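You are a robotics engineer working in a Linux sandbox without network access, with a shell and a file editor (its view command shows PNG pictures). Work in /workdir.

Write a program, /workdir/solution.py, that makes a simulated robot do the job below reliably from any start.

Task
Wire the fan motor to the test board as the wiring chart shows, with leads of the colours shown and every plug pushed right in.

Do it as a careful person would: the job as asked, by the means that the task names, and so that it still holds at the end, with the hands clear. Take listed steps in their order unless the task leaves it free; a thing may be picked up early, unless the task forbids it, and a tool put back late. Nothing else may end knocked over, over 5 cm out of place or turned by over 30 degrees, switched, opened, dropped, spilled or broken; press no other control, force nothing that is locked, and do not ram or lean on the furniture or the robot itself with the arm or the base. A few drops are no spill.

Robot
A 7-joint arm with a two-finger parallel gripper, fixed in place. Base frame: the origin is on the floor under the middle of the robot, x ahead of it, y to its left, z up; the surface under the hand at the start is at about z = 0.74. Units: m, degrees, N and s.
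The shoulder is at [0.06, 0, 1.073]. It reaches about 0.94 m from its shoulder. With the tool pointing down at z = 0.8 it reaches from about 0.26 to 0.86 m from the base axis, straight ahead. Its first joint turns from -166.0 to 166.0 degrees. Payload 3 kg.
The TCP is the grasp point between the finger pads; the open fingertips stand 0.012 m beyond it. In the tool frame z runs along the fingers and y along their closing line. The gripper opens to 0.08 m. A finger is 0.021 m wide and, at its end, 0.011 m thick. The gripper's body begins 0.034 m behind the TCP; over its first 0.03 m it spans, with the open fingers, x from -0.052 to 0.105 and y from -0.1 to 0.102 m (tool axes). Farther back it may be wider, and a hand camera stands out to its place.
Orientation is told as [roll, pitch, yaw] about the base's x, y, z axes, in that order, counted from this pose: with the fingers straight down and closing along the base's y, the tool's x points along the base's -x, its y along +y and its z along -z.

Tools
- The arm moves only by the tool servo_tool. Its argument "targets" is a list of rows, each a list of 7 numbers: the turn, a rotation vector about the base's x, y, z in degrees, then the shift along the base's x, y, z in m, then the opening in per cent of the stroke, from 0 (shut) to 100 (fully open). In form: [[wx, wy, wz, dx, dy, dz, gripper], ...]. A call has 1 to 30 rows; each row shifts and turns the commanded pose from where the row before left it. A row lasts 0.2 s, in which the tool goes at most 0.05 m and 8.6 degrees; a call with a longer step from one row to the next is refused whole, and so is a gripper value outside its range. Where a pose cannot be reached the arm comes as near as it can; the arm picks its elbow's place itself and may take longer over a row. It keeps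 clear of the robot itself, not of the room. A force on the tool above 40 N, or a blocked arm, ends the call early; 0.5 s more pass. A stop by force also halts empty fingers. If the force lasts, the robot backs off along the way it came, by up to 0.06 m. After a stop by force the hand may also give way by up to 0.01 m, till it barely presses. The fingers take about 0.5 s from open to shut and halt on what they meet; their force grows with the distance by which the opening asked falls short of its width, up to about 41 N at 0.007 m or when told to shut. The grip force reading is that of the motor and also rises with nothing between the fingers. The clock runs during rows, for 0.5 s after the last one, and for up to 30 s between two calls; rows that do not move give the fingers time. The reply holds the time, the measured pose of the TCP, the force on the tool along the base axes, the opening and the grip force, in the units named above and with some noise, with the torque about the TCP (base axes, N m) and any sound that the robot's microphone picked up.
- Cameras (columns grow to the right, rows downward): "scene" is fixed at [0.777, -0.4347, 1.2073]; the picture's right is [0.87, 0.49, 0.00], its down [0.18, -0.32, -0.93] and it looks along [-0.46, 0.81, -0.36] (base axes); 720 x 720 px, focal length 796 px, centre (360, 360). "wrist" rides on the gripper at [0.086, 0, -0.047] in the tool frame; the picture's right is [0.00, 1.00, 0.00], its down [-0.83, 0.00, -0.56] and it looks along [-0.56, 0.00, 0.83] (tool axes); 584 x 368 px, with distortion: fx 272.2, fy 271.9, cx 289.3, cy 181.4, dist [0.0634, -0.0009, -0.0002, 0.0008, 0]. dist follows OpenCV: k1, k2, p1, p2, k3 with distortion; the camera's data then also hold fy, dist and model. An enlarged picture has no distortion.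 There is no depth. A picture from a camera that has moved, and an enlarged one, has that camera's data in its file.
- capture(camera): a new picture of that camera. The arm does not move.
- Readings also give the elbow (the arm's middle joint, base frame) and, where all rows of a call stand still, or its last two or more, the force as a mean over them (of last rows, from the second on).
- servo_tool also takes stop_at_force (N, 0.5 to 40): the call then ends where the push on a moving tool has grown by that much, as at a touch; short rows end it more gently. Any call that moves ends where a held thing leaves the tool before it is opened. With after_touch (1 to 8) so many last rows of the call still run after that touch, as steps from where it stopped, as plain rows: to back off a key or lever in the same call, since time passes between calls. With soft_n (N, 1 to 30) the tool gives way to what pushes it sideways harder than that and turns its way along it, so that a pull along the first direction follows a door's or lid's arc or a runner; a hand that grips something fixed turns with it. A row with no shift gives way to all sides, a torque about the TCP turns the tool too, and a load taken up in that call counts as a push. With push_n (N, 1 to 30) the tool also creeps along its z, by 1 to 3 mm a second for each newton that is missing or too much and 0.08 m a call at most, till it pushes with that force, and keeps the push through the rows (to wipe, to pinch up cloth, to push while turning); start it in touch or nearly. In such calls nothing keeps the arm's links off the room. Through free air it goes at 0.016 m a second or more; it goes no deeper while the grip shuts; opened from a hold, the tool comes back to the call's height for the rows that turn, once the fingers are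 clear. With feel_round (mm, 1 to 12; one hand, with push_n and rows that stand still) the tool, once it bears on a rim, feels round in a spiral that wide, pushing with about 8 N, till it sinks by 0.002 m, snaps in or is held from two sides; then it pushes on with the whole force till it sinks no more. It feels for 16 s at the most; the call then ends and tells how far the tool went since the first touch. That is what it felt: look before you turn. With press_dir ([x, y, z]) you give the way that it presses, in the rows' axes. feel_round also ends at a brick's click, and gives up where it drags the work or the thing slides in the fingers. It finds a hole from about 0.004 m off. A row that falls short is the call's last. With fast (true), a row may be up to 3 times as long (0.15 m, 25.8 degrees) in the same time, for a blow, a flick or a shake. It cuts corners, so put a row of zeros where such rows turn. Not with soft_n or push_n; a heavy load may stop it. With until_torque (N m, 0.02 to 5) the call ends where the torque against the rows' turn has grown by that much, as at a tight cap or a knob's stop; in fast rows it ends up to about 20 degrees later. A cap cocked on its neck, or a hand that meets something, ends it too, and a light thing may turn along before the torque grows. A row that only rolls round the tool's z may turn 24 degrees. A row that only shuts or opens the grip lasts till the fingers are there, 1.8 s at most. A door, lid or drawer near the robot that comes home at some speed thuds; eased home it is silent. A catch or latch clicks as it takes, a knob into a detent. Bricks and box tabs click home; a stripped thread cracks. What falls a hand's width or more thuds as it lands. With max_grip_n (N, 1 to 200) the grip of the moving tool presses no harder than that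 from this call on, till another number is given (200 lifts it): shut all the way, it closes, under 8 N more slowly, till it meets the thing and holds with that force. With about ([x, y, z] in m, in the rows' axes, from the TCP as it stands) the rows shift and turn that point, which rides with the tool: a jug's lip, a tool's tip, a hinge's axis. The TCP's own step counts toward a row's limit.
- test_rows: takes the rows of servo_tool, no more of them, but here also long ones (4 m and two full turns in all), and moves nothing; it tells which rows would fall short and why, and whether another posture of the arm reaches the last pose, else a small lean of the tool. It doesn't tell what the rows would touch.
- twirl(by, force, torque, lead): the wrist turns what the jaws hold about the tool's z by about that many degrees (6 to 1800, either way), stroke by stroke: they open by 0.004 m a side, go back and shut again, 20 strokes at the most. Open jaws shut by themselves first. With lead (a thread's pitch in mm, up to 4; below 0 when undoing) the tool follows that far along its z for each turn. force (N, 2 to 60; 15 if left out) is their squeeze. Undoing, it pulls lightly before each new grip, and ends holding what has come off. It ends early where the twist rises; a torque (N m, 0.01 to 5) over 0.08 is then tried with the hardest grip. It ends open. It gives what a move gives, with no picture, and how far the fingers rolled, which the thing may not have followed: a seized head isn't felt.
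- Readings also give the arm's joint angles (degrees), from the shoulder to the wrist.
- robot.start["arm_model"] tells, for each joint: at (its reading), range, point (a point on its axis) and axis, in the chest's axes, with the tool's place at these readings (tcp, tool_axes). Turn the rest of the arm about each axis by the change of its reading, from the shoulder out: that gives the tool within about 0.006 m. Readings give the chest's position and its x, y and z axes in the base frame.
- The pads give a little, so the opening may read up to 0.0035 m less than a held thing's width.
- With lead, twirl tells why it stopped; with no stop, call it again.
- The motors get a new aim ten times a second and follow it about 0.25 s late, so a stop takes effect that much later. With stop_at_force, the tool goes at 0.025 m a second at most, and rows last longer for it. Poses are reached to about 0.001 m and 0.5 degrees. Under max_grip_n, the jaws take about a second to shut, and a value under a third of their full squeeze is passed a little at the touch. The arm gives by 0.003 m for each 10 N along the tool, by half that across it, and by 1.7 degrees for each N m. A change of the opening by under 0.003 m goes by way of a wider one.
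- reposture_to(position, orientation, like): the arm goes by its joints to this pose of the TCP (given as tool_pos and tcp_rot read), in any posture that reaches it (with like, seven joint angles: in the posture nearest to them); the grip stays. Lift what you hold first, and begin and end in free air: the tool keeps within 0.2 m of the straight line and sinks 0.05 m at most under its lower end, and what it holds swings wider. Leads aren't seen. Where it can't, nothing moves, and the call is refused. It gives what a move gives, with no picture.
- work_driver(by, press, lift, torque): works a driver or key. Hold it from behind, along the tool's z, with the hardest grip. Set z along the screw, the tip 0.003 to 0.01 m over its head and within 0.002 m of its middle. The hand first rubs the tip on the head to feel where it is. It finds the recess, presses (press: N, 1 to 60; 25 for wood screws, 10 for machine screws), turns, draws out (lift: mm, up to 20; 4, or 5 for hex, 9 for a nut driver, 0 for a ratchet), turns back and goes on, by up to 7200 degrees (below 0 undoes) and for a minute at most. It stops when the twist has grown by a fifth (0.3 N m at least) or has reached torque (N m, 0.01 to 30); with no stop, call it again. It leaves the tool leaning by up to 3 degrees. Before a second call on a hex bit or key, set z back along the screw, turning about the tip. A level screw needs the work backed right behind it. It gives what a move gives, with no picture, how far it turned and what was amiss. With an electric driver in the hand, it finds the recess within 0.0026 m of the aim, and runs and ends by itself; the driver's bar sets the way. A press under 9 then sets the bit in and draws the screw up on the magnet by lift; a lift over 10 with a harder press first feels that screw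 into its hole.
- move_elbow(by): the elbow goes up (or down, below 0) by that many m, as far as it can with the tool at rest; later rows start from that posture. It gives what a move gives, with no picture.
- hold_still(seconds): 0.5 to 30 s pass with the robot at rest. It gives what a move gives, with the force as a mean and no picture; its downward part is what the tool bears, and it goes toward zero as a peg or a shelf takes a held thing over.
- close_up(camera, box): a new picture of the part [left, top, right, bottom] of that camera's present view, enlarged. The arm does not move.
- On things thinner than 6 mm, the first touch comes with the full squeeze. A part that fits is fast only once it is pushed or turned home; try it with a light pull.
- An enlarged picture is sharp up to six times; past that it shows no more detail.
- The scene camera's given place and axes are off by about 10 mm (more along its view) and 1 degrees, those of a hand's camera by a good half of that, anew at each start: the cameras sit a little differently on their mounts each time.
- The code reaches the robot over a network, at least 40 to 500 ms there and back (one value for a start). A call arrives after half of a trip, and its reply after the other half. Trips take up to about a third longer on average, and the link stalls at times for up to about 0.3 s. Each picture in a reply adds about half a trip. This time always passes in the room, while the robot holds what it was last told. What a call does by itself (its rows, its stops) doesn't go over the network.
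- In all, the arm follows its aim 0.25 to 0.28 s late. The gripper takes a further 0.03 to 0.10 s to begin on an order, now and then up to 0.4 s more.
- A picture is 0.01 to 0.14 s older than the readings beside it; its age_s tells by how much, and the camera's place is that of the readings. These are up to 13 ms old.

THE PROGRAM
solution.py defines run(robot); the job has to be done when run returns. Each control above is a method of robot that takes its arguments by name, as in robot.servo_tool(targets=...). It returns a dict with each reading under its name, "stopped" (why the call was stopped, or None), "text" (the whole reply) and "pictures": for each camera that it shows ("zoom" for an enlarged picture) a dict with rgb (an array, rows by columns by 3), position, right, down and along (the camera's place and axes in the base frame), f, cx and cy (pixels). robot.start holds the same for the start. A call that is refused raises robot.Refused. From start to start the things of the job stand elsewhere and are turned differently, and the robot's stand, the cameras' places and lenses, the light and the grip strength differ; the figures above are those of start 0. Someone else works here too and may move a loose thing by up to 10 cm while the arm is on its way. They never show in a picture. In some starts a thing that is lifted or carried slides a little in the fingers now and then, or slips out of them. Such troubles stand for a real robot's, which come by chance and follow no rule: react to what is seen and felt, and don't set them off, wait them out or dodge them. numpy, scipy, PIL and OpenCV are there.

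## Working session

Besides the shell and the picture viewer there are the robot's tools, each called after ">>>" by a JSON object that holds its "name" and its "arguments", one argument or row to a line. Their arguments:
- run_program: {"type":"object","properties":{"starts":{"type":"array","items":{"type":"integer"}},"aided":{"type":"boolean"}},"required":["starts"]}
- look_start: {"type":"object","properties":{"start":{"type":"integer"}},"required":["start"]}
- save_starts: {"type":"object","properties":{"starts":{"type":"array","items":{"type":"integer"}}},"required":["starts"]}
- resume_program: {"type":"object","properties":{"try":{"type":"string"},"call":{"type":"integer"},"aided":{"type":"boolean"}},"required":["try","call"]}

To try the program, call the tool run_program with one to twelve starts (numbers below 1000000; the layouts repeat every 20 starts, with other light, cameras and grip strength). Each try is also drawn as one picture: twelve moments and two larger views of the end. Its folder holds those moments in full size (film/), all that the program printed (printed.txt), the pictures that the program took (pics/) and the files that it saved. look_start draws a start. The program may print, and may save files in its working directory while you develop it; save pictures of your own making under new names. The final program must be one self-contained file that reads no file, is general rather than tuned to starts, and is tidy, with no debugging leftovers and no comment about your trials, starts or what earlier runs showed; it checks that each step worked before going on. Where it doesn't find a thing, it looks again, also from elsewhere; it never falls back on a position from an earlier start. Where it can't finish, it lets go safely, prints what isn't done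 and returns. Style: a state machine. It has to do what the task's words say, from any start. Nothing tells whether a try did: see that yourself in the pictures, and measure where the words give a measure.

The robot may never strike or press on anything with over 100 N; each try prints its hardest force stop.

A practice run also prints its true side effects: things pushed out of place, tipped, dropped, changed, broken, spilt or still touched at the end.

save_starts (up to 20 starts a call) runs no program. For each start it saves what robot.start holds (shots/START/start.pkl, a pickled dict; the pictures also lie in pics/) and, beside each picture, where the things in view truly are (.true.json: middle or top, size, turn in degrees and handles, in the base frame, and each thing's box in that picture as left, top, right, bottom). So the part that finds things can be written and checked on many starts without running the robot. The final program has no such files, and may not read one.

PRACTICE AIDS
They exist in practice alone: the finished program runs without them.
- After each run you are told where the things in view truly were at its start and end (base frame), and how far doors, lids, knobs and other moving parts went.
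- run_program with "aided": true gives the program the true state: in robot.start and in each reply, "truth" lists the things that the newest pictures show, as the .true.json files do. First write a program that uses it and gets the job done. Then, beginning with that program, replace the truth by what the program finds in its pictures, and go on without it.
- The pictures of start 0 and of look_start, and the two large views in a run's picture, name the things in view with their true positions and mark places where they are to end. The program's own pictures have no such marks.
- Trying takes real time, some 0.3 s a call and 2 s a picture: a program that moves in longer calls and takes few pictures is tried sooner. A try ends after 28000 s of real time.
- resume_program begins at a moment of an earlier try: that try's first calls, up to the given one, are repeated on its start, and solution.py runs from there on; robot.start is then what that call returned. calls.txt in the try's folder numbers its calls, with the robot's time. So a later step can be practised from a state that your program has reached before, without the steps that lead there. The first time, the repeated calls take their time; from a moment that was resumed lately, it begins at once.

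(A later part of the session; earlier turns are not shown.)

```bash
cd /workdir; cat src/70_job.py
```

```text
# ---------------------------------------------------------------- the job

class Job:
    """A state machine: each state is a method that returns the next one, or raises Trouble."""

    MOST_SETBACKS = 45
    REST = np.array([-0.16, -0.26, 0.40]), attitude(0, 0)

    def __init__(self, robot):
        self.arm = Arm(robot)
        self.eye = Eye(self.arm)
        self.sockets, self.wires, self.standing, self.views = {}, [], np.zeros((0, 3)), []
        self.seated, self.free_ends, self.loose, self.tried, self.unpressed = {}, {}, [], [], []
        self.wire = self.socket = self.plug = self.grip = self.held = self.laid = None
        self.fallback, self.setbacks = self.find_board, 0

    def run(self):
        state = self.find_board
        while state:
            try:
                state = state()
            except (Trouble, self.arm.robot.Refused) as trouble:
                print(f"Setback: {trouble}.")
                self.setbacks += 1
                state = self.recover if self.setbacks <= self.MOST_SETBACKS + 2 else self.report

    # ---- getting to know the place

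    def find_board(self):
        self.sockets = measure_board(self.arm, self.eye)
        return self.read_chart

    def read_chart(self):
        """Read the chart from one place after another, till two readings agree."""
        self.fallback, readings = self.read_chart, []
        for x, y in itertools.product((-0.24, -0.30), (-0.18, -0.25, -0.11)):
            wires = read_wires(self.look_from(x, y, 0.36, -50, (92, 50, 492, 300) if x > -0.27 else FRAME))
            if wires and wires in readings:
                self.wires = wires
                return self.find_neighbours
            readings.append(wires)
        raise Trouble("the chart could not be read")

    def find_neighbours(self):
        """Measure the things that stand to the left and right of the leads."""
        self.fallback = self.survey
        for y in (0.01, -0.60):
            pair = [self.look_from(-0.21, y + aside, 0.26, 12) for aside in (0.0, 0.05)]
            self.standing = np.vstack([self.standing, standing_points(*pair)])
        return self.survey

    def survey(self):
        """See that the seated plugs are still in, and find the loose ones; look again if one is missing."""
        self.views, missing = [], ()
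        for sweep in range(2):
            self.views += self.look_along_bench(self.setbacks + sweep)
            self.check_seated()
            wanted = collections.Counter(wire.colour for wire in self.wires for n in wire.ends if n not in self.seated)
            found = find_plugs(self.views, self.seated.values(), self.loose, missing)
            missing = wanted - collections.Counter(plug.colour for plug in found if plug.score > 0.5)
            if not missing:
                break
        if not wanted:
            self.unpressed = [socket for socket in self.unpressed if not self.under_cable(self.seated[socket])]
            return self.press_again if self.unpressed else self.withdraw
        strangers = self.unclaimed()
        self.loose = [plug for colour, count in wanted.items()
                      for plug in [plug for plug in found if plug.colour == colour][:count]]
        for socket, expected in self.free_ends.items():
            plugs = [plug for plug in self.unclaimed() if plug.colour == expected.colour]
            self.free_ends[socket] = other_end(self.cable_views(), self.seated[self.partner(socket)], expected,
                                               plugs, strangers, not missing[expected.colour]) or expected
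        return self.choose

    # ---- taking hold

    def choose(self):
        """Pick the next plug, its wire and the grip. A begun lead comes first; at worst it is begun anew."""
        moves = [(0.0, plug, self.wire_at(socket)) for socket, plug in self.free_ends.items() if plug in self.loose]
        moves += [(5.5, self.seated[self.partner(socket)], self.wire_at(socket)) for socket in self.free_ends]
        begun = {plug.colour for plug in self.free_ends.values()}
        wires = [wire for wire in self.wires if not set(wire.ends) & set(self.seated)]
        moves += [(10.0 + cost + 3 * ramp(-plug.score, -0.6, -0.3), plug, wire) for cost, plug, wire in
                  rank_moves(likely_leads(self.unclaimed()), wires, self.sockets) if plug.colour not in begun]
        least, grip_for = np.inf, functools.cache(self.best_grip)
        for cost, plug, wire in sorted(moves, key=lambda move: move[0]):
            if cost < least and cost + grip_for(plug).cost < least:
                least, self.plug, self.wire, self.grip = cost + grip_for(plug).cost, plug, wire, grip_for(plug)
        if least == np.inf:
            raise Trouble("no plug that is still wanted was seen within reach")
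        return self.approach

    def approach(self):
        """Stand over the plug and see that it is still there, unless it has now been found there twice."""
        entry, first_try = self.grip.entry, all(self.plug.apart_from(plug) > 0.012 for plug, _ in self.tried)
        self.tried.append((self.plug, self.grip.hold.point - self.plug.middle))
        self.arm.move(moved(entry, max(0.105 - entry[0][2], 0.04) * UP), gap=STROKE, rest=2)
        if np.linalg.norm((self.arm.pose[0] - entry[0])[:2]) > 0.012:
            raise Trouble("the hand did not get over the plug")
        if first_try and self.plug.is_gone([self.eye.look()], -0.024, -0.002):
            raise Trouble("the plug is no longer where it was")
        return self.reach

    def reach(self):
        """Come down between the cables with the fingers shut, open them over the hold, and go down round it."""
        arm, grip = self.arm, self.grip
        arm.move(moved(grip.entry, max(0.078 - grip.entry[0][2], 0.015) * UP), gap=0.0, rest=2)
        arm.creep(arm.allowing_lag(grip.entry), 5.0)
        if arm.pose[0][2] > grip.entry[0][2] + 0.005:
            raise Trouble("the hand met something on its way down")
        over = moved(grip.pose, grip.pose[1][:, 2] * (grip.entry[0][2] - grip.pose[0][2]) / grip.pose[1][2, 2])
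        if np.linalg.norm((over[0] - arm.pose[0])[:2]) > 0.003:
            arm.creep(arm.allowing_lag(over), 6.0)
        arm.move(gap=grip.gap, rest=1)
        if np.linalg.norm(arm.force) > 7.0:
            raise Trouble("the fingers have no room to open")
        for _ in range(2):
            error = (over[0] - arm.pose[0]) * (1, 1, 0)
            if np.linalg.norm(error) > 0.0012:
                arm.move(moved(arm.aim, 0.7 * error.clip(-0.005, 0.005)), rest=1)
        arm.creep(arm.allowing_lag(grip.pose), 4.0, step=0.0011)
        if arm.pose[0][2] > pose_over(grip.hold.point, grip.pose[1], max(grip.hold.point[2] - 0.0005, 0.004))[0][2]:
            raise Trouble("the fingers did not get down round the lead")
        return self.take

    def take(self):
        """Close the fingers and note how the plug lies in them, or before them. Squeeze hard only off the bench."""
        arm, hold = self.arm, self.grip.hold
        if arm.force[2] > 2.0:
            arm.move(moved(arm.aim, 0.0003 * (arm.force[2] - 1.0) * UP), rest=1)
        if not self.close_on(hold.radius):
            arm.move(gap=self.grip.gap, rest=1)
            raise Trouble("the fingers did not close on what they should")
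        position, axes = arm.pose
        middle, axis = (self.plug.middle - position) @ axes * (1, 0, 1), unit(self.plug.axis @ axes * (1, 0, 1))
        if hold.radius == CABLE_RADIUS:
            axis = unit(middle * (1, 0, 0))
            middle = axis * np.linalg.norm(self.plug.middle - position)
        self.held = Plug(self.plug.colour, middle + axis * BODY_LENGTH / 2, axis)
        self.draw_back()
        self.draw(moved(arm.aim, 0.02 * UP))
        arm.squeeze()
        if self.plug in self.seated.values():
            return self.unplug
        if hold.purpose == "lay aside":
            self.setbacks += 1
            return self.put_down
        return self.carry if set(self.wire.ends) & set(self.seated) else self.lift

    def unplug(self):
        """Begin a lead anew: lifting it will bring up its other plug, wherever that lies."""
        self.socket, = set(self.wire.ends) & set(self.seated)
        del self.seated[self.socket], self.free_ends[self.partner(self.socket)]
        self.setbacks += 1
        return self.lift

    # ---- bringing a plug to its socket

    def lift(self):
        """Draw the whole lead up till it hangs free. The pin dips, so that cables slide off it; if need be the tail."""
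        (x, y, _), axes = self.arm.aim
        x, yaw = min(x, -0.10), bearing(-axes[:, 0])

        def way(*stations):
            return [(np.array([x, y, z]), attitude(share * yaw, pitch)) for x, z, share, pitch in stations]

        self.check_hold()
        if not self.draw(*way((x, 0.12, 1.0, 28), (x, 0.32, 0.5, 28))):
            self.check_hold()
            self.tow(*way((-0.09, 0.12, 1.0, -26), (-0.09, 0.24, 0.5, -26), (-0.17, 0.27, 0.3, 48)))
        self.tow(*way((-0.17, HANGING + 0.04, 0.0, -12)))
        self.arm.unwind(HANGING + 0.1)
        return self.lay

    def lay(self):
        """Lower the hanging lead so that its other plug lies down on a clear spot, pointing at the board."""
        arm, views = self.arm, []
        middle = np.mean([self.sockets[n][0][1] for n in self.wire.ends])
        for aside in np.array([0.05, -0.05]) * np.sign(arm.aim[0][1] - middle):
            arm.glide((np.array([-0.19, middle + aside, HANGING + 0.06]), attitude(0, 10)))
            views.append(self.eye.look((132, 0, 452, 200)))
        self.check_hold()
        self.socket, self.laid = landing(views, self.wire, self.sockets)
        touch = self.laid.at(-0.02) * (1, 1, 0) + (0.042, 0.0, HANGING), attitude(0, -6)
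        arm.glide(moved(touch, 0.05 * UP))
        over = self.pose_for_nose(-PIN_LENGTH - 0.013, 0.028)
        far = moved(touch, -0.12 * self.laid.axis - 0.14 * UP)
        arm.move(touch, far, between(far, over, 0.75), step=0.02)
        self.tow(over)
        return self.insert

    def carry(self):
        """Bring a lead's second plug over to its socket: the farther, the higher, to keep the cable off the others."""
        (x, y, _), axes = self.arm.aim
        self.socket, = set(self.wire.ends) - set(self.seated)
        over = self.pose_for_nose(-PIN_LENGTH - 0.013, 0.028)
        height = over[0][2] + min(0.02 + 0.5 * abs(over[0][1] - y), 0.13)
        x = min(x, -0.10)
        self.check_hold()
        self.tow((np.array([x, y, height]), axes), (np.array([x, over[0][1], height]), over[1]), over)
        return self.insert

    def insert(self):
        """Set the pin before its socket and push it in gently. If it meets the rim, feel for the hole."""
        arm = self.arm
        for depth in (-0.014, -0.009):
            arm.creep(self.pose_for_nose(depth - PIN_LENGTH), 6.0)
            self.check_hold()
        if arm.distance_to(self.pose_for_nose(-0.009 - PIN_LENGTH)) > 0.008:
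            raise Trouble(f"the plug did not get to socket {self.socket}")
        arm.creep(arm.allowing_lag(self.pose_for_nose(-0.004 - PIN_LENGTH)), 6.0)
        arm.snapped = False
        arm.move(arm.allowing_lag(self.pose_for_nose(0.003)), step=0.005, stop_at_force=7.0)
        self.check_hold()
        if self.depth() < -0.011:
            arm.feel_round(self.inward())
        if self.depth() < -0.015 and not arm.snapped:
            raise Trouble(f"the pin did not find the hole of socket {self.socket}")
        return self.push_home

    def push_home(self):
        """Push till the plug snaps home. Failing that, feel round once more, then take it farther back."""
        arm = self.arm
        for remedy in (self.feel_again, self.grip_farther_back, None):
            self.check_hold()
            arm.move(arm.pose, rest=1)
            arm.move(moved(arm.aim, 0.02 * self.inward()), step=0.002, stop_at_force=21.0)
            if arm.snapped:
                return self.release
            if remedy:
                remedy()
        raise Trouble(f"the plug did not go home in socket {self.socket}")

    def release(self):
        self.seated[self.socket], self.held = Plug(self.plug.colour, self.sockets[self.socket][0], self.inward()), None
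        if not self.free_ends.pop(self.socket, None):
            self.free_ends[self.partner(self.socket)] = self.laid
        self.loose = [plug for plug in self.loose if plug is not self.plug]
        self.tried, self.unpressed = self.tried[:-1], sorted(self.seated)
        self.leave_socket()
        return self.survey

    # ---- mending and ending

    def recover(self):
        """Put down what is held, ease the hand out from among the leads, and take a new look."""
        arm = self.arm
        if self.held and arm.opening > SHUT:
            return self.put_down
        self.held = None
        for height in (0.06, 0.11):
            arm.give_way()
            arm.creep(moved(arm.aim, max(height - arm.aim[0][2], 0.0) * UP), 6.0)
        return self.fallback if self.setbacks <= self.MOST_SETBACKS else self.withdraw

    def put_down(self):
        """Lay the held plug on a free part of the bench, pointing at the board as far as the wrist allows."""
        arm, held = self.arm, self.held
        self.draw_back()
        position, axes = arm.pose
        yaw = np.clip(bearing(-axes[:, 0]) - bearing(axes @ held.axis), -90, 150)
        axes = attitude(yaw, np.clip(-np.degrees(np.arctan2(held.axis[2], abs(held.axis[0]))), -16, 16))
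        ahead = axes @ held.middle * (1, 1, 0)
        anchor = next((self.seated[n].nose for n in self.wire.ends if n in self.seated), position)
        clutter = cable_points(self.views, np.array([-0.135, position[1], 0.0]), 0.14)
        place = free_place(pose_over(position * (1, 1, 0), axes, 0.002), ahead, clutter, self.relief(self.plug), anchor)
        height = np.clip(position[2], 0.07, 0.12) + 0.8 * np.linalg.norm(ahead)
        if not self.draw(moved(arm.aim, (height - position[2]) * UP),
                         moved(place, (height - place[0][2]) * UP + ahead / 3)):
            place = pose_over(arm.pose[0] * (1, 1, 0), arm.pose[1], 0.002)
        arm.creep(moved(place, 0.03 * UP), 4.0, step=0.015)
        arm.creep(place, 4.0, step=0.003)
        arm.move(gap=0.024, rest=1)
        for socket, plug in self.free_ends.items():
            if plug is self.plug:
                self.free_ends[socket] = Plug(plug.colour, arm.pose[0] + axes @ held.nose, axes @ held.axis)
        self.loose, self.held = [plug for plug in self.loose if plug is not self.plug], None
        return self.recover

    def press_again(self):
        """A tug on a cable can draw a plug out a little, so push each one home once more, unless a cable lies on it."""
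        arm = self.arm
        place, yaw = self.sockets[self.unpressed.pop()]
        grip = place - 0.022 * heading(yaw) + 0.008 * UP, attitude(yaw, -6)
        arm.move(moved(grip, 0.045 * UP), gap=0.022, rest=2)
        way = [moved(grip, 0.022 * UP), grip]
        if all(arm.move(arm.allowing_lag(pose), step=0.005, stop_at_force=3.5) for pose in way) and self.close_on():
            arm.squeeze()
            arm.move(moved(arm.aim, 0.016 * heading(yaw)), step=0.002, stop_at_force=21.0)
        self.leave_socket()
        return self.press_again if self.unpressed else self.survey

    def withdraw(self):
        self.rise(0.2)
        if self.sockets:
            self.arm.move(self.REST, gap=STROKE)
        return self.report

    def report(self):
        if not self.wires:
            print("Not done: no lead is plugged in, since the board or the chart could not be made out.")
        for colour, ends in self.wires:
            if not set(ends) <= set(self.seated):
                print(f"Not done: the {colour} lead from socket {ends[0]} to socket {ends[1]}.")

    # ---- small steps

    def rise(self, height):
        if self.arm.aim[0][2] < height:
            self.arm.move(moved(self.arm.aim, (height - self.arm.aim[0][2]) * UP))

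    def look_from(self, x, y, height, pitch, box=FRAME):
        self.rise(0.11)
        self.arm.move(pose_for_camera((x, y, height), attitude(0, pitch)), gap=STROKE, rest=3)
        return self.eye.look(box)

    def look_along_bench(self, variant):
        """Views from a zigzag of places over the leads; the next variant takes the opposite corners."""
        stations = [((-0.16, y, 0.26, 14), (-0.28, y, 0.27, 19))[(k + variant) % 2]
                    for k, y in enumerate(np.linspace(-0.60, 0.06, 7))]
        self.rise(0.11)
        self.arm.unwind(0.38)
        views = [self.look_from(*station) for station in stations[::1 if self.arm.pose[0][1] < -0.27 else -1]]
        discount_tape(views)
        return views

    def draw(self, *poses):
        """Draw a lead through some poses, gently enough not to pull a plug out. False if it catches."""
        return all(self.arm.creep(pose, 4.0, step=0.015, most=5.5) and self.arm.opening > SHUT for pose in poses)

    def tow(self, *poses):
        free = self.draw(*poses)
        self.check_hold()
        if not free:
            raise Trouble("the lead caught on something")

    def close_on(self, radius=PLUG_RADIUS):
        """Squeeze by stages, so that a cable beside a plug is noticed before it wedges. False if the width is wrong."""
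        for force in (GENTLE_GRIP, FIRM_GRIP):
            self.arm.squeeze(force)
            if not (0.0102 < self.arm.opening < 0.0129 if radius == PLUG_RADIUS else self.arm.opening > SHUT):
                return False
        return True

    def draw_back(self):
        """If the held plug may be in a socket, draw it straight back till its pin is free."""
        if self.holding() and self.arm.pose[0][0] > -0.045 and self.arm.pose[0][2] > SOCKET_HEIGHT:
            self.arm.creep(moved(self.arm.pose, (-0.047 - self.arm.pose[0][0], 0, 0)), 25.0)

    def feel_again(self):
        self.arm.move(self.arm.pose, rest=1)
        self.arm.feel_round(self.inward())

    def grip_farther_back(self):
        if self.depth() > -0.011:
            self.arm.move(self.arm.pose, rest=1)
            self.arm.move(gap=0.02, rest=1)
            sink = self.sockets[self.socket][0][2] + 0.008 - self.arm.pose[0][2]
            self.arm.move(moved(self.arm.aim, sink * UP - 0.006 * self.inward()), step=0.003, rest=1)
            if self.close_on():
                self.arm.squeeze()

    def leave_socket(self):
        self.arm.move(self.arm.pose, step=0.003, rest=2)
        self.arm.move(gap=0.022, rest=1)
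        self.arm.move(moved(self.arm.aim, (-0.004, 0, 0.0)), moved(self.arm.aim, (-0.012, 0, 0.05)))

    # ---- checks and measures

    def check_seated(self):
        for socket, plug in list(self.seated.items()):
            if plug.is_gone(self.views, -0.036, -0.012):
                print(f"The plug has come out of socket {socket}.")
                del self.seated[socket]
                if not self.free_ends.pop(self.partner(socket), None):
                    self.free_ends[socket] = plug

    def under_cable(self, plug):
        return (cable_points(self.cable_views(), plug.at(-0.02), 0.018)[:, 2] > plug.nose[2] + PLUG_RADIUS).sum() > 8

    def check_hold(self):
        if not self.holding():
            raise Trouble("the plug slipped from the fingers")

    def holding(self):
        return 0.009 < self.arm.opening < 0.0128

    def best_grip(self, plug):
        """The cheapest grip on a plug's lead; one that was tried before costs more, even if that shifted the plug."""
        relief, views, best = self.relief(plug), self.cable_views(), Grip(np.inf, *[None] * 4)
        tried = [at for old, at in self.tried if old.colour == plug.colour and old.apart_from(plug) < 0.03]
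        for hold in itertools.islice(holds(plug, views), None if plug in self.loose else 2):
            tries = sum(np.linalg.norm(plug.middle + at - hold.point) < 0.008 for at in tried)
            hold = hold._replace(cost=hold.cost + 1.6 * tries)
            if hold.cost < best.cost:
                best = plan_grip(hold, relief, cable_points(views, hold.point, 0.056), best)
        return best

    def cable_views(self):
        return [view.without([*self.loose, *self.seated.values()]) for view in self.views]

    def relief(self, besides):
        return Relief(self.sockets, self.standing, set(self.seated.values()) - {besides}, set(self.loose) - {besides})

    def unclaimed(self):
        return [plug for plug in self.loose if plug not in self.free_ends.values()]

    def wire_at(self, socket):
        return next(wire for wire in self.wires if socket in wire.ends)

    def partner(self, socket):
        return sum(self.wire_at(socket).ends) - socket

    def inward(self):
        return heading(self.sockets[self.socket][1])

    def pose_for_nose(self, depth, raised=0.0):
        """The hand's pose that sets the held plug square to its socket, with its nose this far in."""
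        place, yaw = self.sockets[self.socket]
        axes = attitude(yaw, -np.degrees(np.arctan2(self.held.axis[2], -self.held.axis[0])))
        return place + depth * self.inward() + raised * UP - axes @ self.held.nose, axes

    def depth(self):
        position, axes = self.arm.pose
        return (position + axes @ self.held.nose - self.sockets[self.socket][0]) @ self.inward()


def run(robot):
    Job(robot).run()
```

```bash
cd /workdir; cat src/30_plugs.py src/40_cables.py src/60_order.py
```

```text
# ---------------------------------------------------------------- the plugs

class Plug:
    """A plug: nose is the middle of its body's front, and axis points along its pin."""

    def __init__(self, colour, nose, axis, score=1.0):
        self.colour, self.nose, self.axis, self.score = colour, nose, axis, score

    def at(self, along):
        return self.nose + np.multiply.outer(along, self.axis)

    @property
    def middle(self):
        return self.at(-BODY_LENGTH / 2)

    def hull(self):
        """Points that enclose the coloured part, with a margin."""
        side = unit(np.cross(UP, self.axis))
        ring = np.array([c * side + s * np.cross(self.axis, side) for c, s, _ in map(heading, range(0, 360, 45))])
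        return np.vstack([self.at(along) + radius * ring for along, radius in
                          ((0.0015, 0.0078), (-BODY_LENGTH - 0.001, 0.0078), (-TAIL_LENGTH, 0.003))])

    def is_gone(self, views, first, last):
        """Whether the views show more of the background than of the plug along a stretch of it."""
        side = unit(np.cross(UP, self.axis))
        points = self.at(np.linspace(first, last, 10))[:, None] + np.multiply.outer((-0.002, 0.0, 0.002), side)
        paints = np.array([view.paint_at(points) for view in views])
        return bareness(paints).sum() > paints[..., COLOURS.index(self.colour)].sum() + 6

    def apart_from(self, other):
        return np.linalg.norm(self.middle - other.middle)

    def turned(self, degrees):
        axis = Rotation.from_euler("z", degrees, degrees=True).apply(self.axis)
        return Plug(self.colour, self.middle + axis * BODY_LENGTH / 2, axis, self.score)

    def levelled(self):
        """The same plug, set flat on the bench if it is as good as flat."""
        if self.middle[2] > PLUG_RADIUS + 0.0015 or abs(self.axis[2]) > 0.1:
            return self
        axis = heading(bearing(self.axis))
        middle = self.middle * (1, 1, 0) + PLUG_RADIUS * UP
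        return Plug(self.colour, middle + axis * BODY_LENGTH / 2, axis, self.score)


def plug_outline(along, aside, slant=0.0):
    """One inside the coloured part of a plug and zero outside, seen at a slant to its axis."""
    bulge = slant * np.sqrt(np.maximum(PLUG_RADIUS ** 2 - aside ** 2, 0.0))
    radius = np.interp(along + bulge, [-TAIL_LENGTH, -BODY_LENGTH - 0.003, -BODY_LENGTH], [0.002, 0.004, 0.0066])
    return ramp(np.minimum(radius - np.abs(aside), bulge + 0.0005 - along), -0.001, 0.001)


def discount_tape(views):
    """Yellow stripes that are wider than a cable and run right across the bench are tape."""
    across = np.arange(-0.75, 0.2, 0.001)
    paint = sum(view.paint_at(np.dstack(np.meshgrid(np.linspace(-0.3, -0.02, 57), across, 0.0))) for view in views)
    tape = np.percentile(paint[..., 1] / np.maximum(paint[..., 3], 0.5), 40, axis=1) > 0.3
    tape = ndimage.binary_dilation(ndimage.binary_opening(tape, np.ones(8)), np.ones(7))
    for view in views:
        covered = np.interp(view.ground()[..., 1], across, tape, 0, 0) * view.paint[..., 1]
        view.paint -= covered[..., None] * np.float32([0, 1, 0, 0.65])


def bareness(paint):
    return (paint[..., 3] - paint[..., :3].sum(-1)).clip(0)


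@functools.cache
def plug_stencils(cell):
    """For each yaw: weights for a plug's colour, with bare bench on its left or its right, and for its pin."""
    offsets = np.dstack([*np.mgrid[-17:18, -17:18][::-1], np.zeros((35, 35))]).reshape(-1, 3) * cell
    yaws, colours, pins = np.repeat(np.arange(0, 360, 12), 2), [], []
    for yaw, side in zip(yaws, itertools.cycle((1, -1))):
        along, aside = offsets @ heading(yaw) - BODY_LENGTH / 2, offsets @ heading(yaw + 90)
        window = (np.abs(aside) < 0.011) & (along > -0.044) & (along < 0.007)
        inside = plug_outline(along, aside) * window
        outside = (window - inside) * np.where((along > 0) | (along < -0.03), 2.0, 1.0)
        outside *= np.where(side * aside > PLUG_RADIUS, 0.2, 1.0)
        pin = ramp(-np.abs(aside), -0.003, -0.001) * (along > 0.001) * (along < 0.014)
        colours.append((inside / inside.sum() - outside / outside.sum()) / 2)
        pins.append(pin / pin.sum())
    return yaws, np.float32(colours).T, np.float32(pins).T


def plug_guesses(views):
    """Rough poses where the pictures, laid flat at some height, show the outline of a plug."""
    cell, corner, cells = 0.002, np.array([-0.38, -0.72, 0.0]), (196, 450)
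    levels = (0.006, 0.014, 0.024, 0.035, 0.046, 0.057)
    yaws, outlines, pins = plug_stencils(cell)

    def laid_flat(layers, level):
        maps = [view.homography(corner + level * UP, heading(0) * cell, heading(90) * cell) for view in views]
        return np.array([cv2.warpPerspective(layer, h, cells, flags=cv2.INTER_LINEAR | cv2.WARP_INVERSE_MAP)
                         for layer, h in zip(layers, maps)])

    def patches(flat):
        padded = np.pad(flat, [(17, 17), (17, 17)] + [(0, 0)] * (flat.ndim - 2))
        return np.lib.stride_tricks.sliding_window_view(padded, (35, 35), (0, 1))

    scores, turns = np.zeros((2, len(levels), cells[1], cells[0], 3))
    for level, score, turn in zip(levels, scores, turns):
        paints = laid_flat([view.paint for view in views], level)
        shine = laid_flat([view.shine for view in views], level).sum(0)
        seen, bare = paints[..., :3].sum(0), bareness(paints).sum(0)[..., None]
        signed = (seen - bare) / (seen + bare + 0.7)
        thick = np.nonzero(cv2.GaussianBlur(signed, (0, 0), 1.5) > 0.1)
        fits = patches(signed)[thick].reshape(-1, 35 * 35) @ outlines
        fits += 0.5 * patches(shine / (shine + bare[..., 0] + 0.7))[thick[:2]].reshape(-1, 35 * 35) @ pins
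        score[thick], turn[thick] = fits.max(1), yaws[fits.argmax(1)]
    peaks = np.argwhere((scores > 0.4) & (scores == ndimage.maximum_filter(scores, (3, 5, 5, 1))))
    for peak in sorted(map(tuple, peaks), key=lambda peak: -scores[peak])[:30]:
        level, row, col, colour = peak
        middle, axis = corner + [col * cell, row * cell, levels[level]], heading(turns[peak])
        yield Plug(COLOURS[colour], middle + axis * BODY_LENGTH / 2, axis, scores[peak])


def pin_shown(views, plug):
    """How clearly the views show the shine of a plug's pin."""
    side = unit(np.cross(UP, plug.axis))
    points = plug.at(np.linspace(0.003, 0.013, 6))[:, None] + np.linspace(-0.002, 0.002, 5)[:, None] * side
    shine = sum(view.sample(view.shine, points).max(1).sum() for view in views)
    bare = sum(bareness(view.paint_at(points)).min(1).sum() for view in views)
    return shine / (shine + bare + 2.0)


def fit_plug(views, guess):
    """Move a plug till its outline matches in the nearest views; the score says how well."""
    along, aside = np.meshgrid(np.arange(-0.044, 0.009, 0.002), np.linspace(-0.01, 0.01, 17))
    index = COLOURS.index(guess.colour)
    views = [view for view in views if view.sample(view.clear, guess.at(along[0])).mean() > 0.6]
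    views = sorted(views, key=lambda view: np.linalg.norm(view.position - guess.middle))[:6]
    if len(views) < 2:
        return Plug(guess.colour, guess.nose, guess.axis, 0.0)

    def posed(values):
        axis = unit(heading(bearing(guess.axis) + values[3]) + np.tan(np.radians(values[4])) * UP)
        return Plug(guess.colour, guess.middle + values[:3] / 1000 + axis * BODY_LENGTH / 2, axis)

    def compare(plug):
        for view in views:
            ray = unit(plug.middle - view.position)
            side = np.cross(plug.axis, ray)
            paint = view.paint_at(plug.at(along) + aside[..., None] * unit(side))
            others = np.delete(paint[..., :3], index, -1) @ (1.0, index == 2)
            outline = plug_outline(along, aside, abs(plug.axis @ ray) / np.linalg.norm(side))
            yield paint[..., index], outline, np.maximum(paint[..., 3] - others, paint[..., index])

    def misfit(values):
        errors = [seen - outline + (1 - weight) * (0.7 * outline + 0.15)
                  for seen, outline, weight in compare(posed(values))]
        return np.r_[np.ravel(errors), values[4] / 8]

    def slopes(values):
        return np.column_stack([(misfit(values + step) - misfit(values - step)) / (2 * step.sum())
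                                for step in np.diag([0.5, 0.5, 0.7, 1.5, 2.0])])

    plug = posed(least_squares(misfit, np.zeros(5), slopes, x_scale=[1, 1, 1, 3, 3], ftol=1e-3, max_nfev=15).x)
    seen, outline, weight = map(np.array, zip(*compare(plug)))

    def filled(part):
        return ((seen + 0.05) * part).sum() / ((weight + 0.1) * part).sum()

    body = [filled((outline > 0.9) & (side * aside > 0.002) & (end * (along + 0.013) > 0) & (along > -0.026))
            for side in (1, -1) for end in (1, -1)]
    ahead = filled((outline == 0) & (along > 0.002) & (np.abs(np.abs(aside) - 0.004) < 0.0016))
    neck = filled((outline == 0) & (along < -0.032) & (np.abs(aside) < PLUG_RADIUS + 0.001))
    shape = min(*body, filled((outline > 0.9) & (along < -0.03)) + 0.2) - (ahead + neck) / 2
    plug.score = 0.7 * shape + 0.3 * pin_shown(views, plug)
    return plug


def find_plugs(views, seated, before, elusive):
    """The loose plugs in the views, beginning where they were before. What one explains cannot count for another."""
    views, plugs = [view.without(seated) for view in views], []
    for guesses, least, every_way in ((before, 0.7, ()), (None, 0.65, ()), (None, 0.45, elusive), (before, 0.3, ())):
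        for guess in plug_guesses(views) if guesses is None else guesses:
            body = sum(view.paint_at(guess.at(np.linspace(-0.022, -0.004, 7))).mean(0) for view in views)
            if body[COLOURS.index(guess.colour)] > max(0.5, bareness(body)):
                turns = range(0, 360, 30) if guess.colour in every_way else (0,)
                plug = max((fit_plug(views, guess.turned(turn)) for turn in turns), key=lambda fit: fit.score)
                if plug.score > least and plug.middle[2] > 0.0025:
                    plugs.append(plug.levelled())
                    views = [view.without([plug]) for view in views]
    return sorted(plugs, key=lambda plug: -plug.score)


# ---------------------------------------------------------------- the cables

def cable_points(views, place, reach):
    """The points round a place, and before the board, that every view shows on a cable."""
    low = place * (1, 1, 0) + (-reach, -reach, 0.002)
    high = np.minimum(place + (reach, reach, 0.06), (-0.004, np.inf, np.inf))
    points = np.stack(np.meshgrid(*[np.arange(a, b, 0.002) for a, b in zip(low, high)]), -1).reshape(-1, 3)
    paints = np.array([view.paint_at(points) for view in views])
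    total = paints.sum(0)
    bare = (paints[..., 3] - paints[..., :3].max(2)).sum(0)
    return points[(total[:, 3] > 1.8) & (bare < 0.2 * total[:, 3]) & (total[:, :3].max(1) > 0.55 * total[:, 3])]


def follow_cable(views, plug, steps):
    """Grow smooth paths from a plug's tail along its colour; after each step yield the paths and their costs."""
    index = COLOURS.index(plug.colour)
    bends = np.radians([angle * heading(360 * k / count)[:2] for angle, count in
                        ((0, 1), (7, 6), (15, 10), (25, 14), (37, 14)) for k in range(count)])
    paths, costs = plug.at(np.array([[CABLE_STEP, 0.0]]) - TAIL_LENGTH), np.zeros(1)
    for _ in range(steps):
        ahead = unit(paths[:, -1] - paths[:, -2])
        side = unit(np.cross(UP, ahead) + 1e-6)
        ways = unit(ahead[:, None] + np.tan(bends) @ np.stack([side, np.cross(ahead, side)], 1))
        ends = (paths[:, -1:] + CABLE_STEP * ways).reshape(-1, 3)
        paints = np.array([view.paint_at(ends) for view in views])
        bare = (paints[..., 3] - (paints[..., index] + paints[..., :3].max(-1)) / 2).sum(0)
        cost = (costs[:, None] + 1.5 * (bends ** 2).sum(1)).ravel() + (bare + 0.2) / (paints[..., 3].sum(0) + 0.5)
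        cost += 0.7 * ends[:, 2].clip(0) + 0.4 * ramp(-ends[:, 2], 0.0, 0.005) + ramp(ends[:, 0], -0.004, 0.0)
        order = np.argsort(cost)[:3000]
        cells = np.round(ends[order] / 0.003) @ (1e6, 1e3, 1) + 1e9 * np.round(ways[..., 0].flat[order])
        best = order[np.sort(np.unique(cells, return_index=True)[1])[:200]]
        paths, costs = np.concatenate([paths[best // len(bends)], ends[best, None]], axis=1), cost[best]
        yield paths, costs


def joining_costs(views, plug, others):
    """For each other plug, the cost of the best two paths from the tails that meet to make one cable's length."""
    count, joins = round(CABLE_LENGTH / CABLE_STEP), []
    outward = list(follow_cable(views, plug, count))
    for other in others:
        inward, least = list(follow_cable(views, other, count)), np.inf
        for first, second in itertools.product(range(0, count, 2), range(count)):
            excess = (first + second + 1 - count) * CABLE_STEP
            if abs(excess) < 0.025:
                (paths, costs), (other_paths, other_costs) = outward[first], inward[second]
                off = ((paths[:, None, -2:] - other_paths[:, :-3:-1]) ** 2).sum((2, 3)) / 0.0057 ** 2
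                least = min(least, (costs[:, None] + other_costs + off).min() + (excess / 0.02) ** 2)
        joins.append(least)
    return np.array(joins)


def other_end(views, seated, expected, plugs, strangers, all_seen):
    """Which plug shares a seated plug's cable: by the cable, and by lying newly near where it is expected."""
    if len(plugs) < 2 and all_seen:
        return plugs[0]
    doubts = joining_costs(views, seated, plugs).clip(0, 20)
    for k, plug in enumerate(plugs):
        doubts[k] += 3 * np.log1p(plug.apart_from(expected) / 0.03)
        doubts[k] += 12 * any(plug.apart_from(stranger) < 0.005 for stranger in strangers)
    best, second = np.sort(np.r_[doubts, np.inf, np.inf])[:2]
    return plugs[doubts.argmin()] if best < min(second - 1.5, 25 if all_seen else 14) else None


# ---------------------------------------------------------------- the order of work

def hanging_cable(first, second):
    """Roughly where a cable runs, seen from above, between plugs in two sockets."""
    t = np.linspace(0, 1, 60)[:, None]
    reach = 0.5 * CABLE_LENGTH * (1 - (np.linalg.norm(first - second) / CABLE_LENGTH) ** 2) ** 0.8
    return first + (second - first) * t * t * (3 - 2 * t) - heading(0) * (TAIL_LENGTH + 4 * reach * t * (1 - t))


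def likely_leads(plugs):
    """The loose plugs in groups that seem to belong to one lead each: alike in colour, and side by side."""
    def doubt(pair):
        apart = pair[0].nose - pair[1].nose
        return np.linalg.norm(apart) + 2 * abs(apart @ (pair[0].axis + pair[1].axis))

    leads, left = [], list(plugs)
    for a, b in sorted(itertools.combinations(plugs, 2), key=doubt):
        if a.colour == b.colour and a in left and b in left:
            leads.append((a, b))
            left = [plug for plug in left if plug not in (a, b)]
    return leads + [(plug,) for plug in left]


def rank_moves(leads, wires, sockets):
    """Each way to go on, as (cost, plug, wire). The cost is for the loose plugs that finished cables will cover."""
    @functools.cache
    def covers(wire, lead):
        path = hanging_cable(*[sockets[n][0] for n in wire.ends])
        harms = []
        for plug in lead:
            apart = np.linalg.norm((path - plug.middle)[:, :2], axis=1).min()
            harms.append(np.exp(-(apart / 0.02) ** 2) * (1 + ramp(-plug.middle[0], 0.08, 0.13))
                         + np.exp(-(apart / 0.04) ** 2) * 1.5 * ramp(plug.middle[0], -0.08, -0.055))
        crossings = sum(np.linalg.norm((path - plug.at(-0.1))[:, :2], axis=1).min() < 0.03 for plug in lead)
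        return (np.mean(harms) + min(harms) + 0.15 * crossings) * (1.5 if lead[0].colour == "black" else 1.0)

    def moves(leads, wires):
        for lead, wire in itertools.product(leads, wires):
            if lead[0].colour == wire.colour:
                others = leads - {lead}
                yield least(others, wires - {wire}) + sum(covers(wire, other) for other in others), lead, wire

    @functools.cache
    def least(leads, wires):
        return min((move[0] for move in moves(leads, wires)), default=0.0)

    def urgency(lead):
        """A lead that lies across the others only gets harder to take."""
        return 3 * ramp(min(abs(bearing(plug.axis)) for plug in lead), 45, 90)

    return [(cost - urgency(lead) + 0.3 * abs(plug.middle[1] - sockets[wire.ends[0]][0][1]), plug, wire)
            for cost, lead, wire in moves(frozenset(leads), frozenset(wires)) for plug in lead]
```

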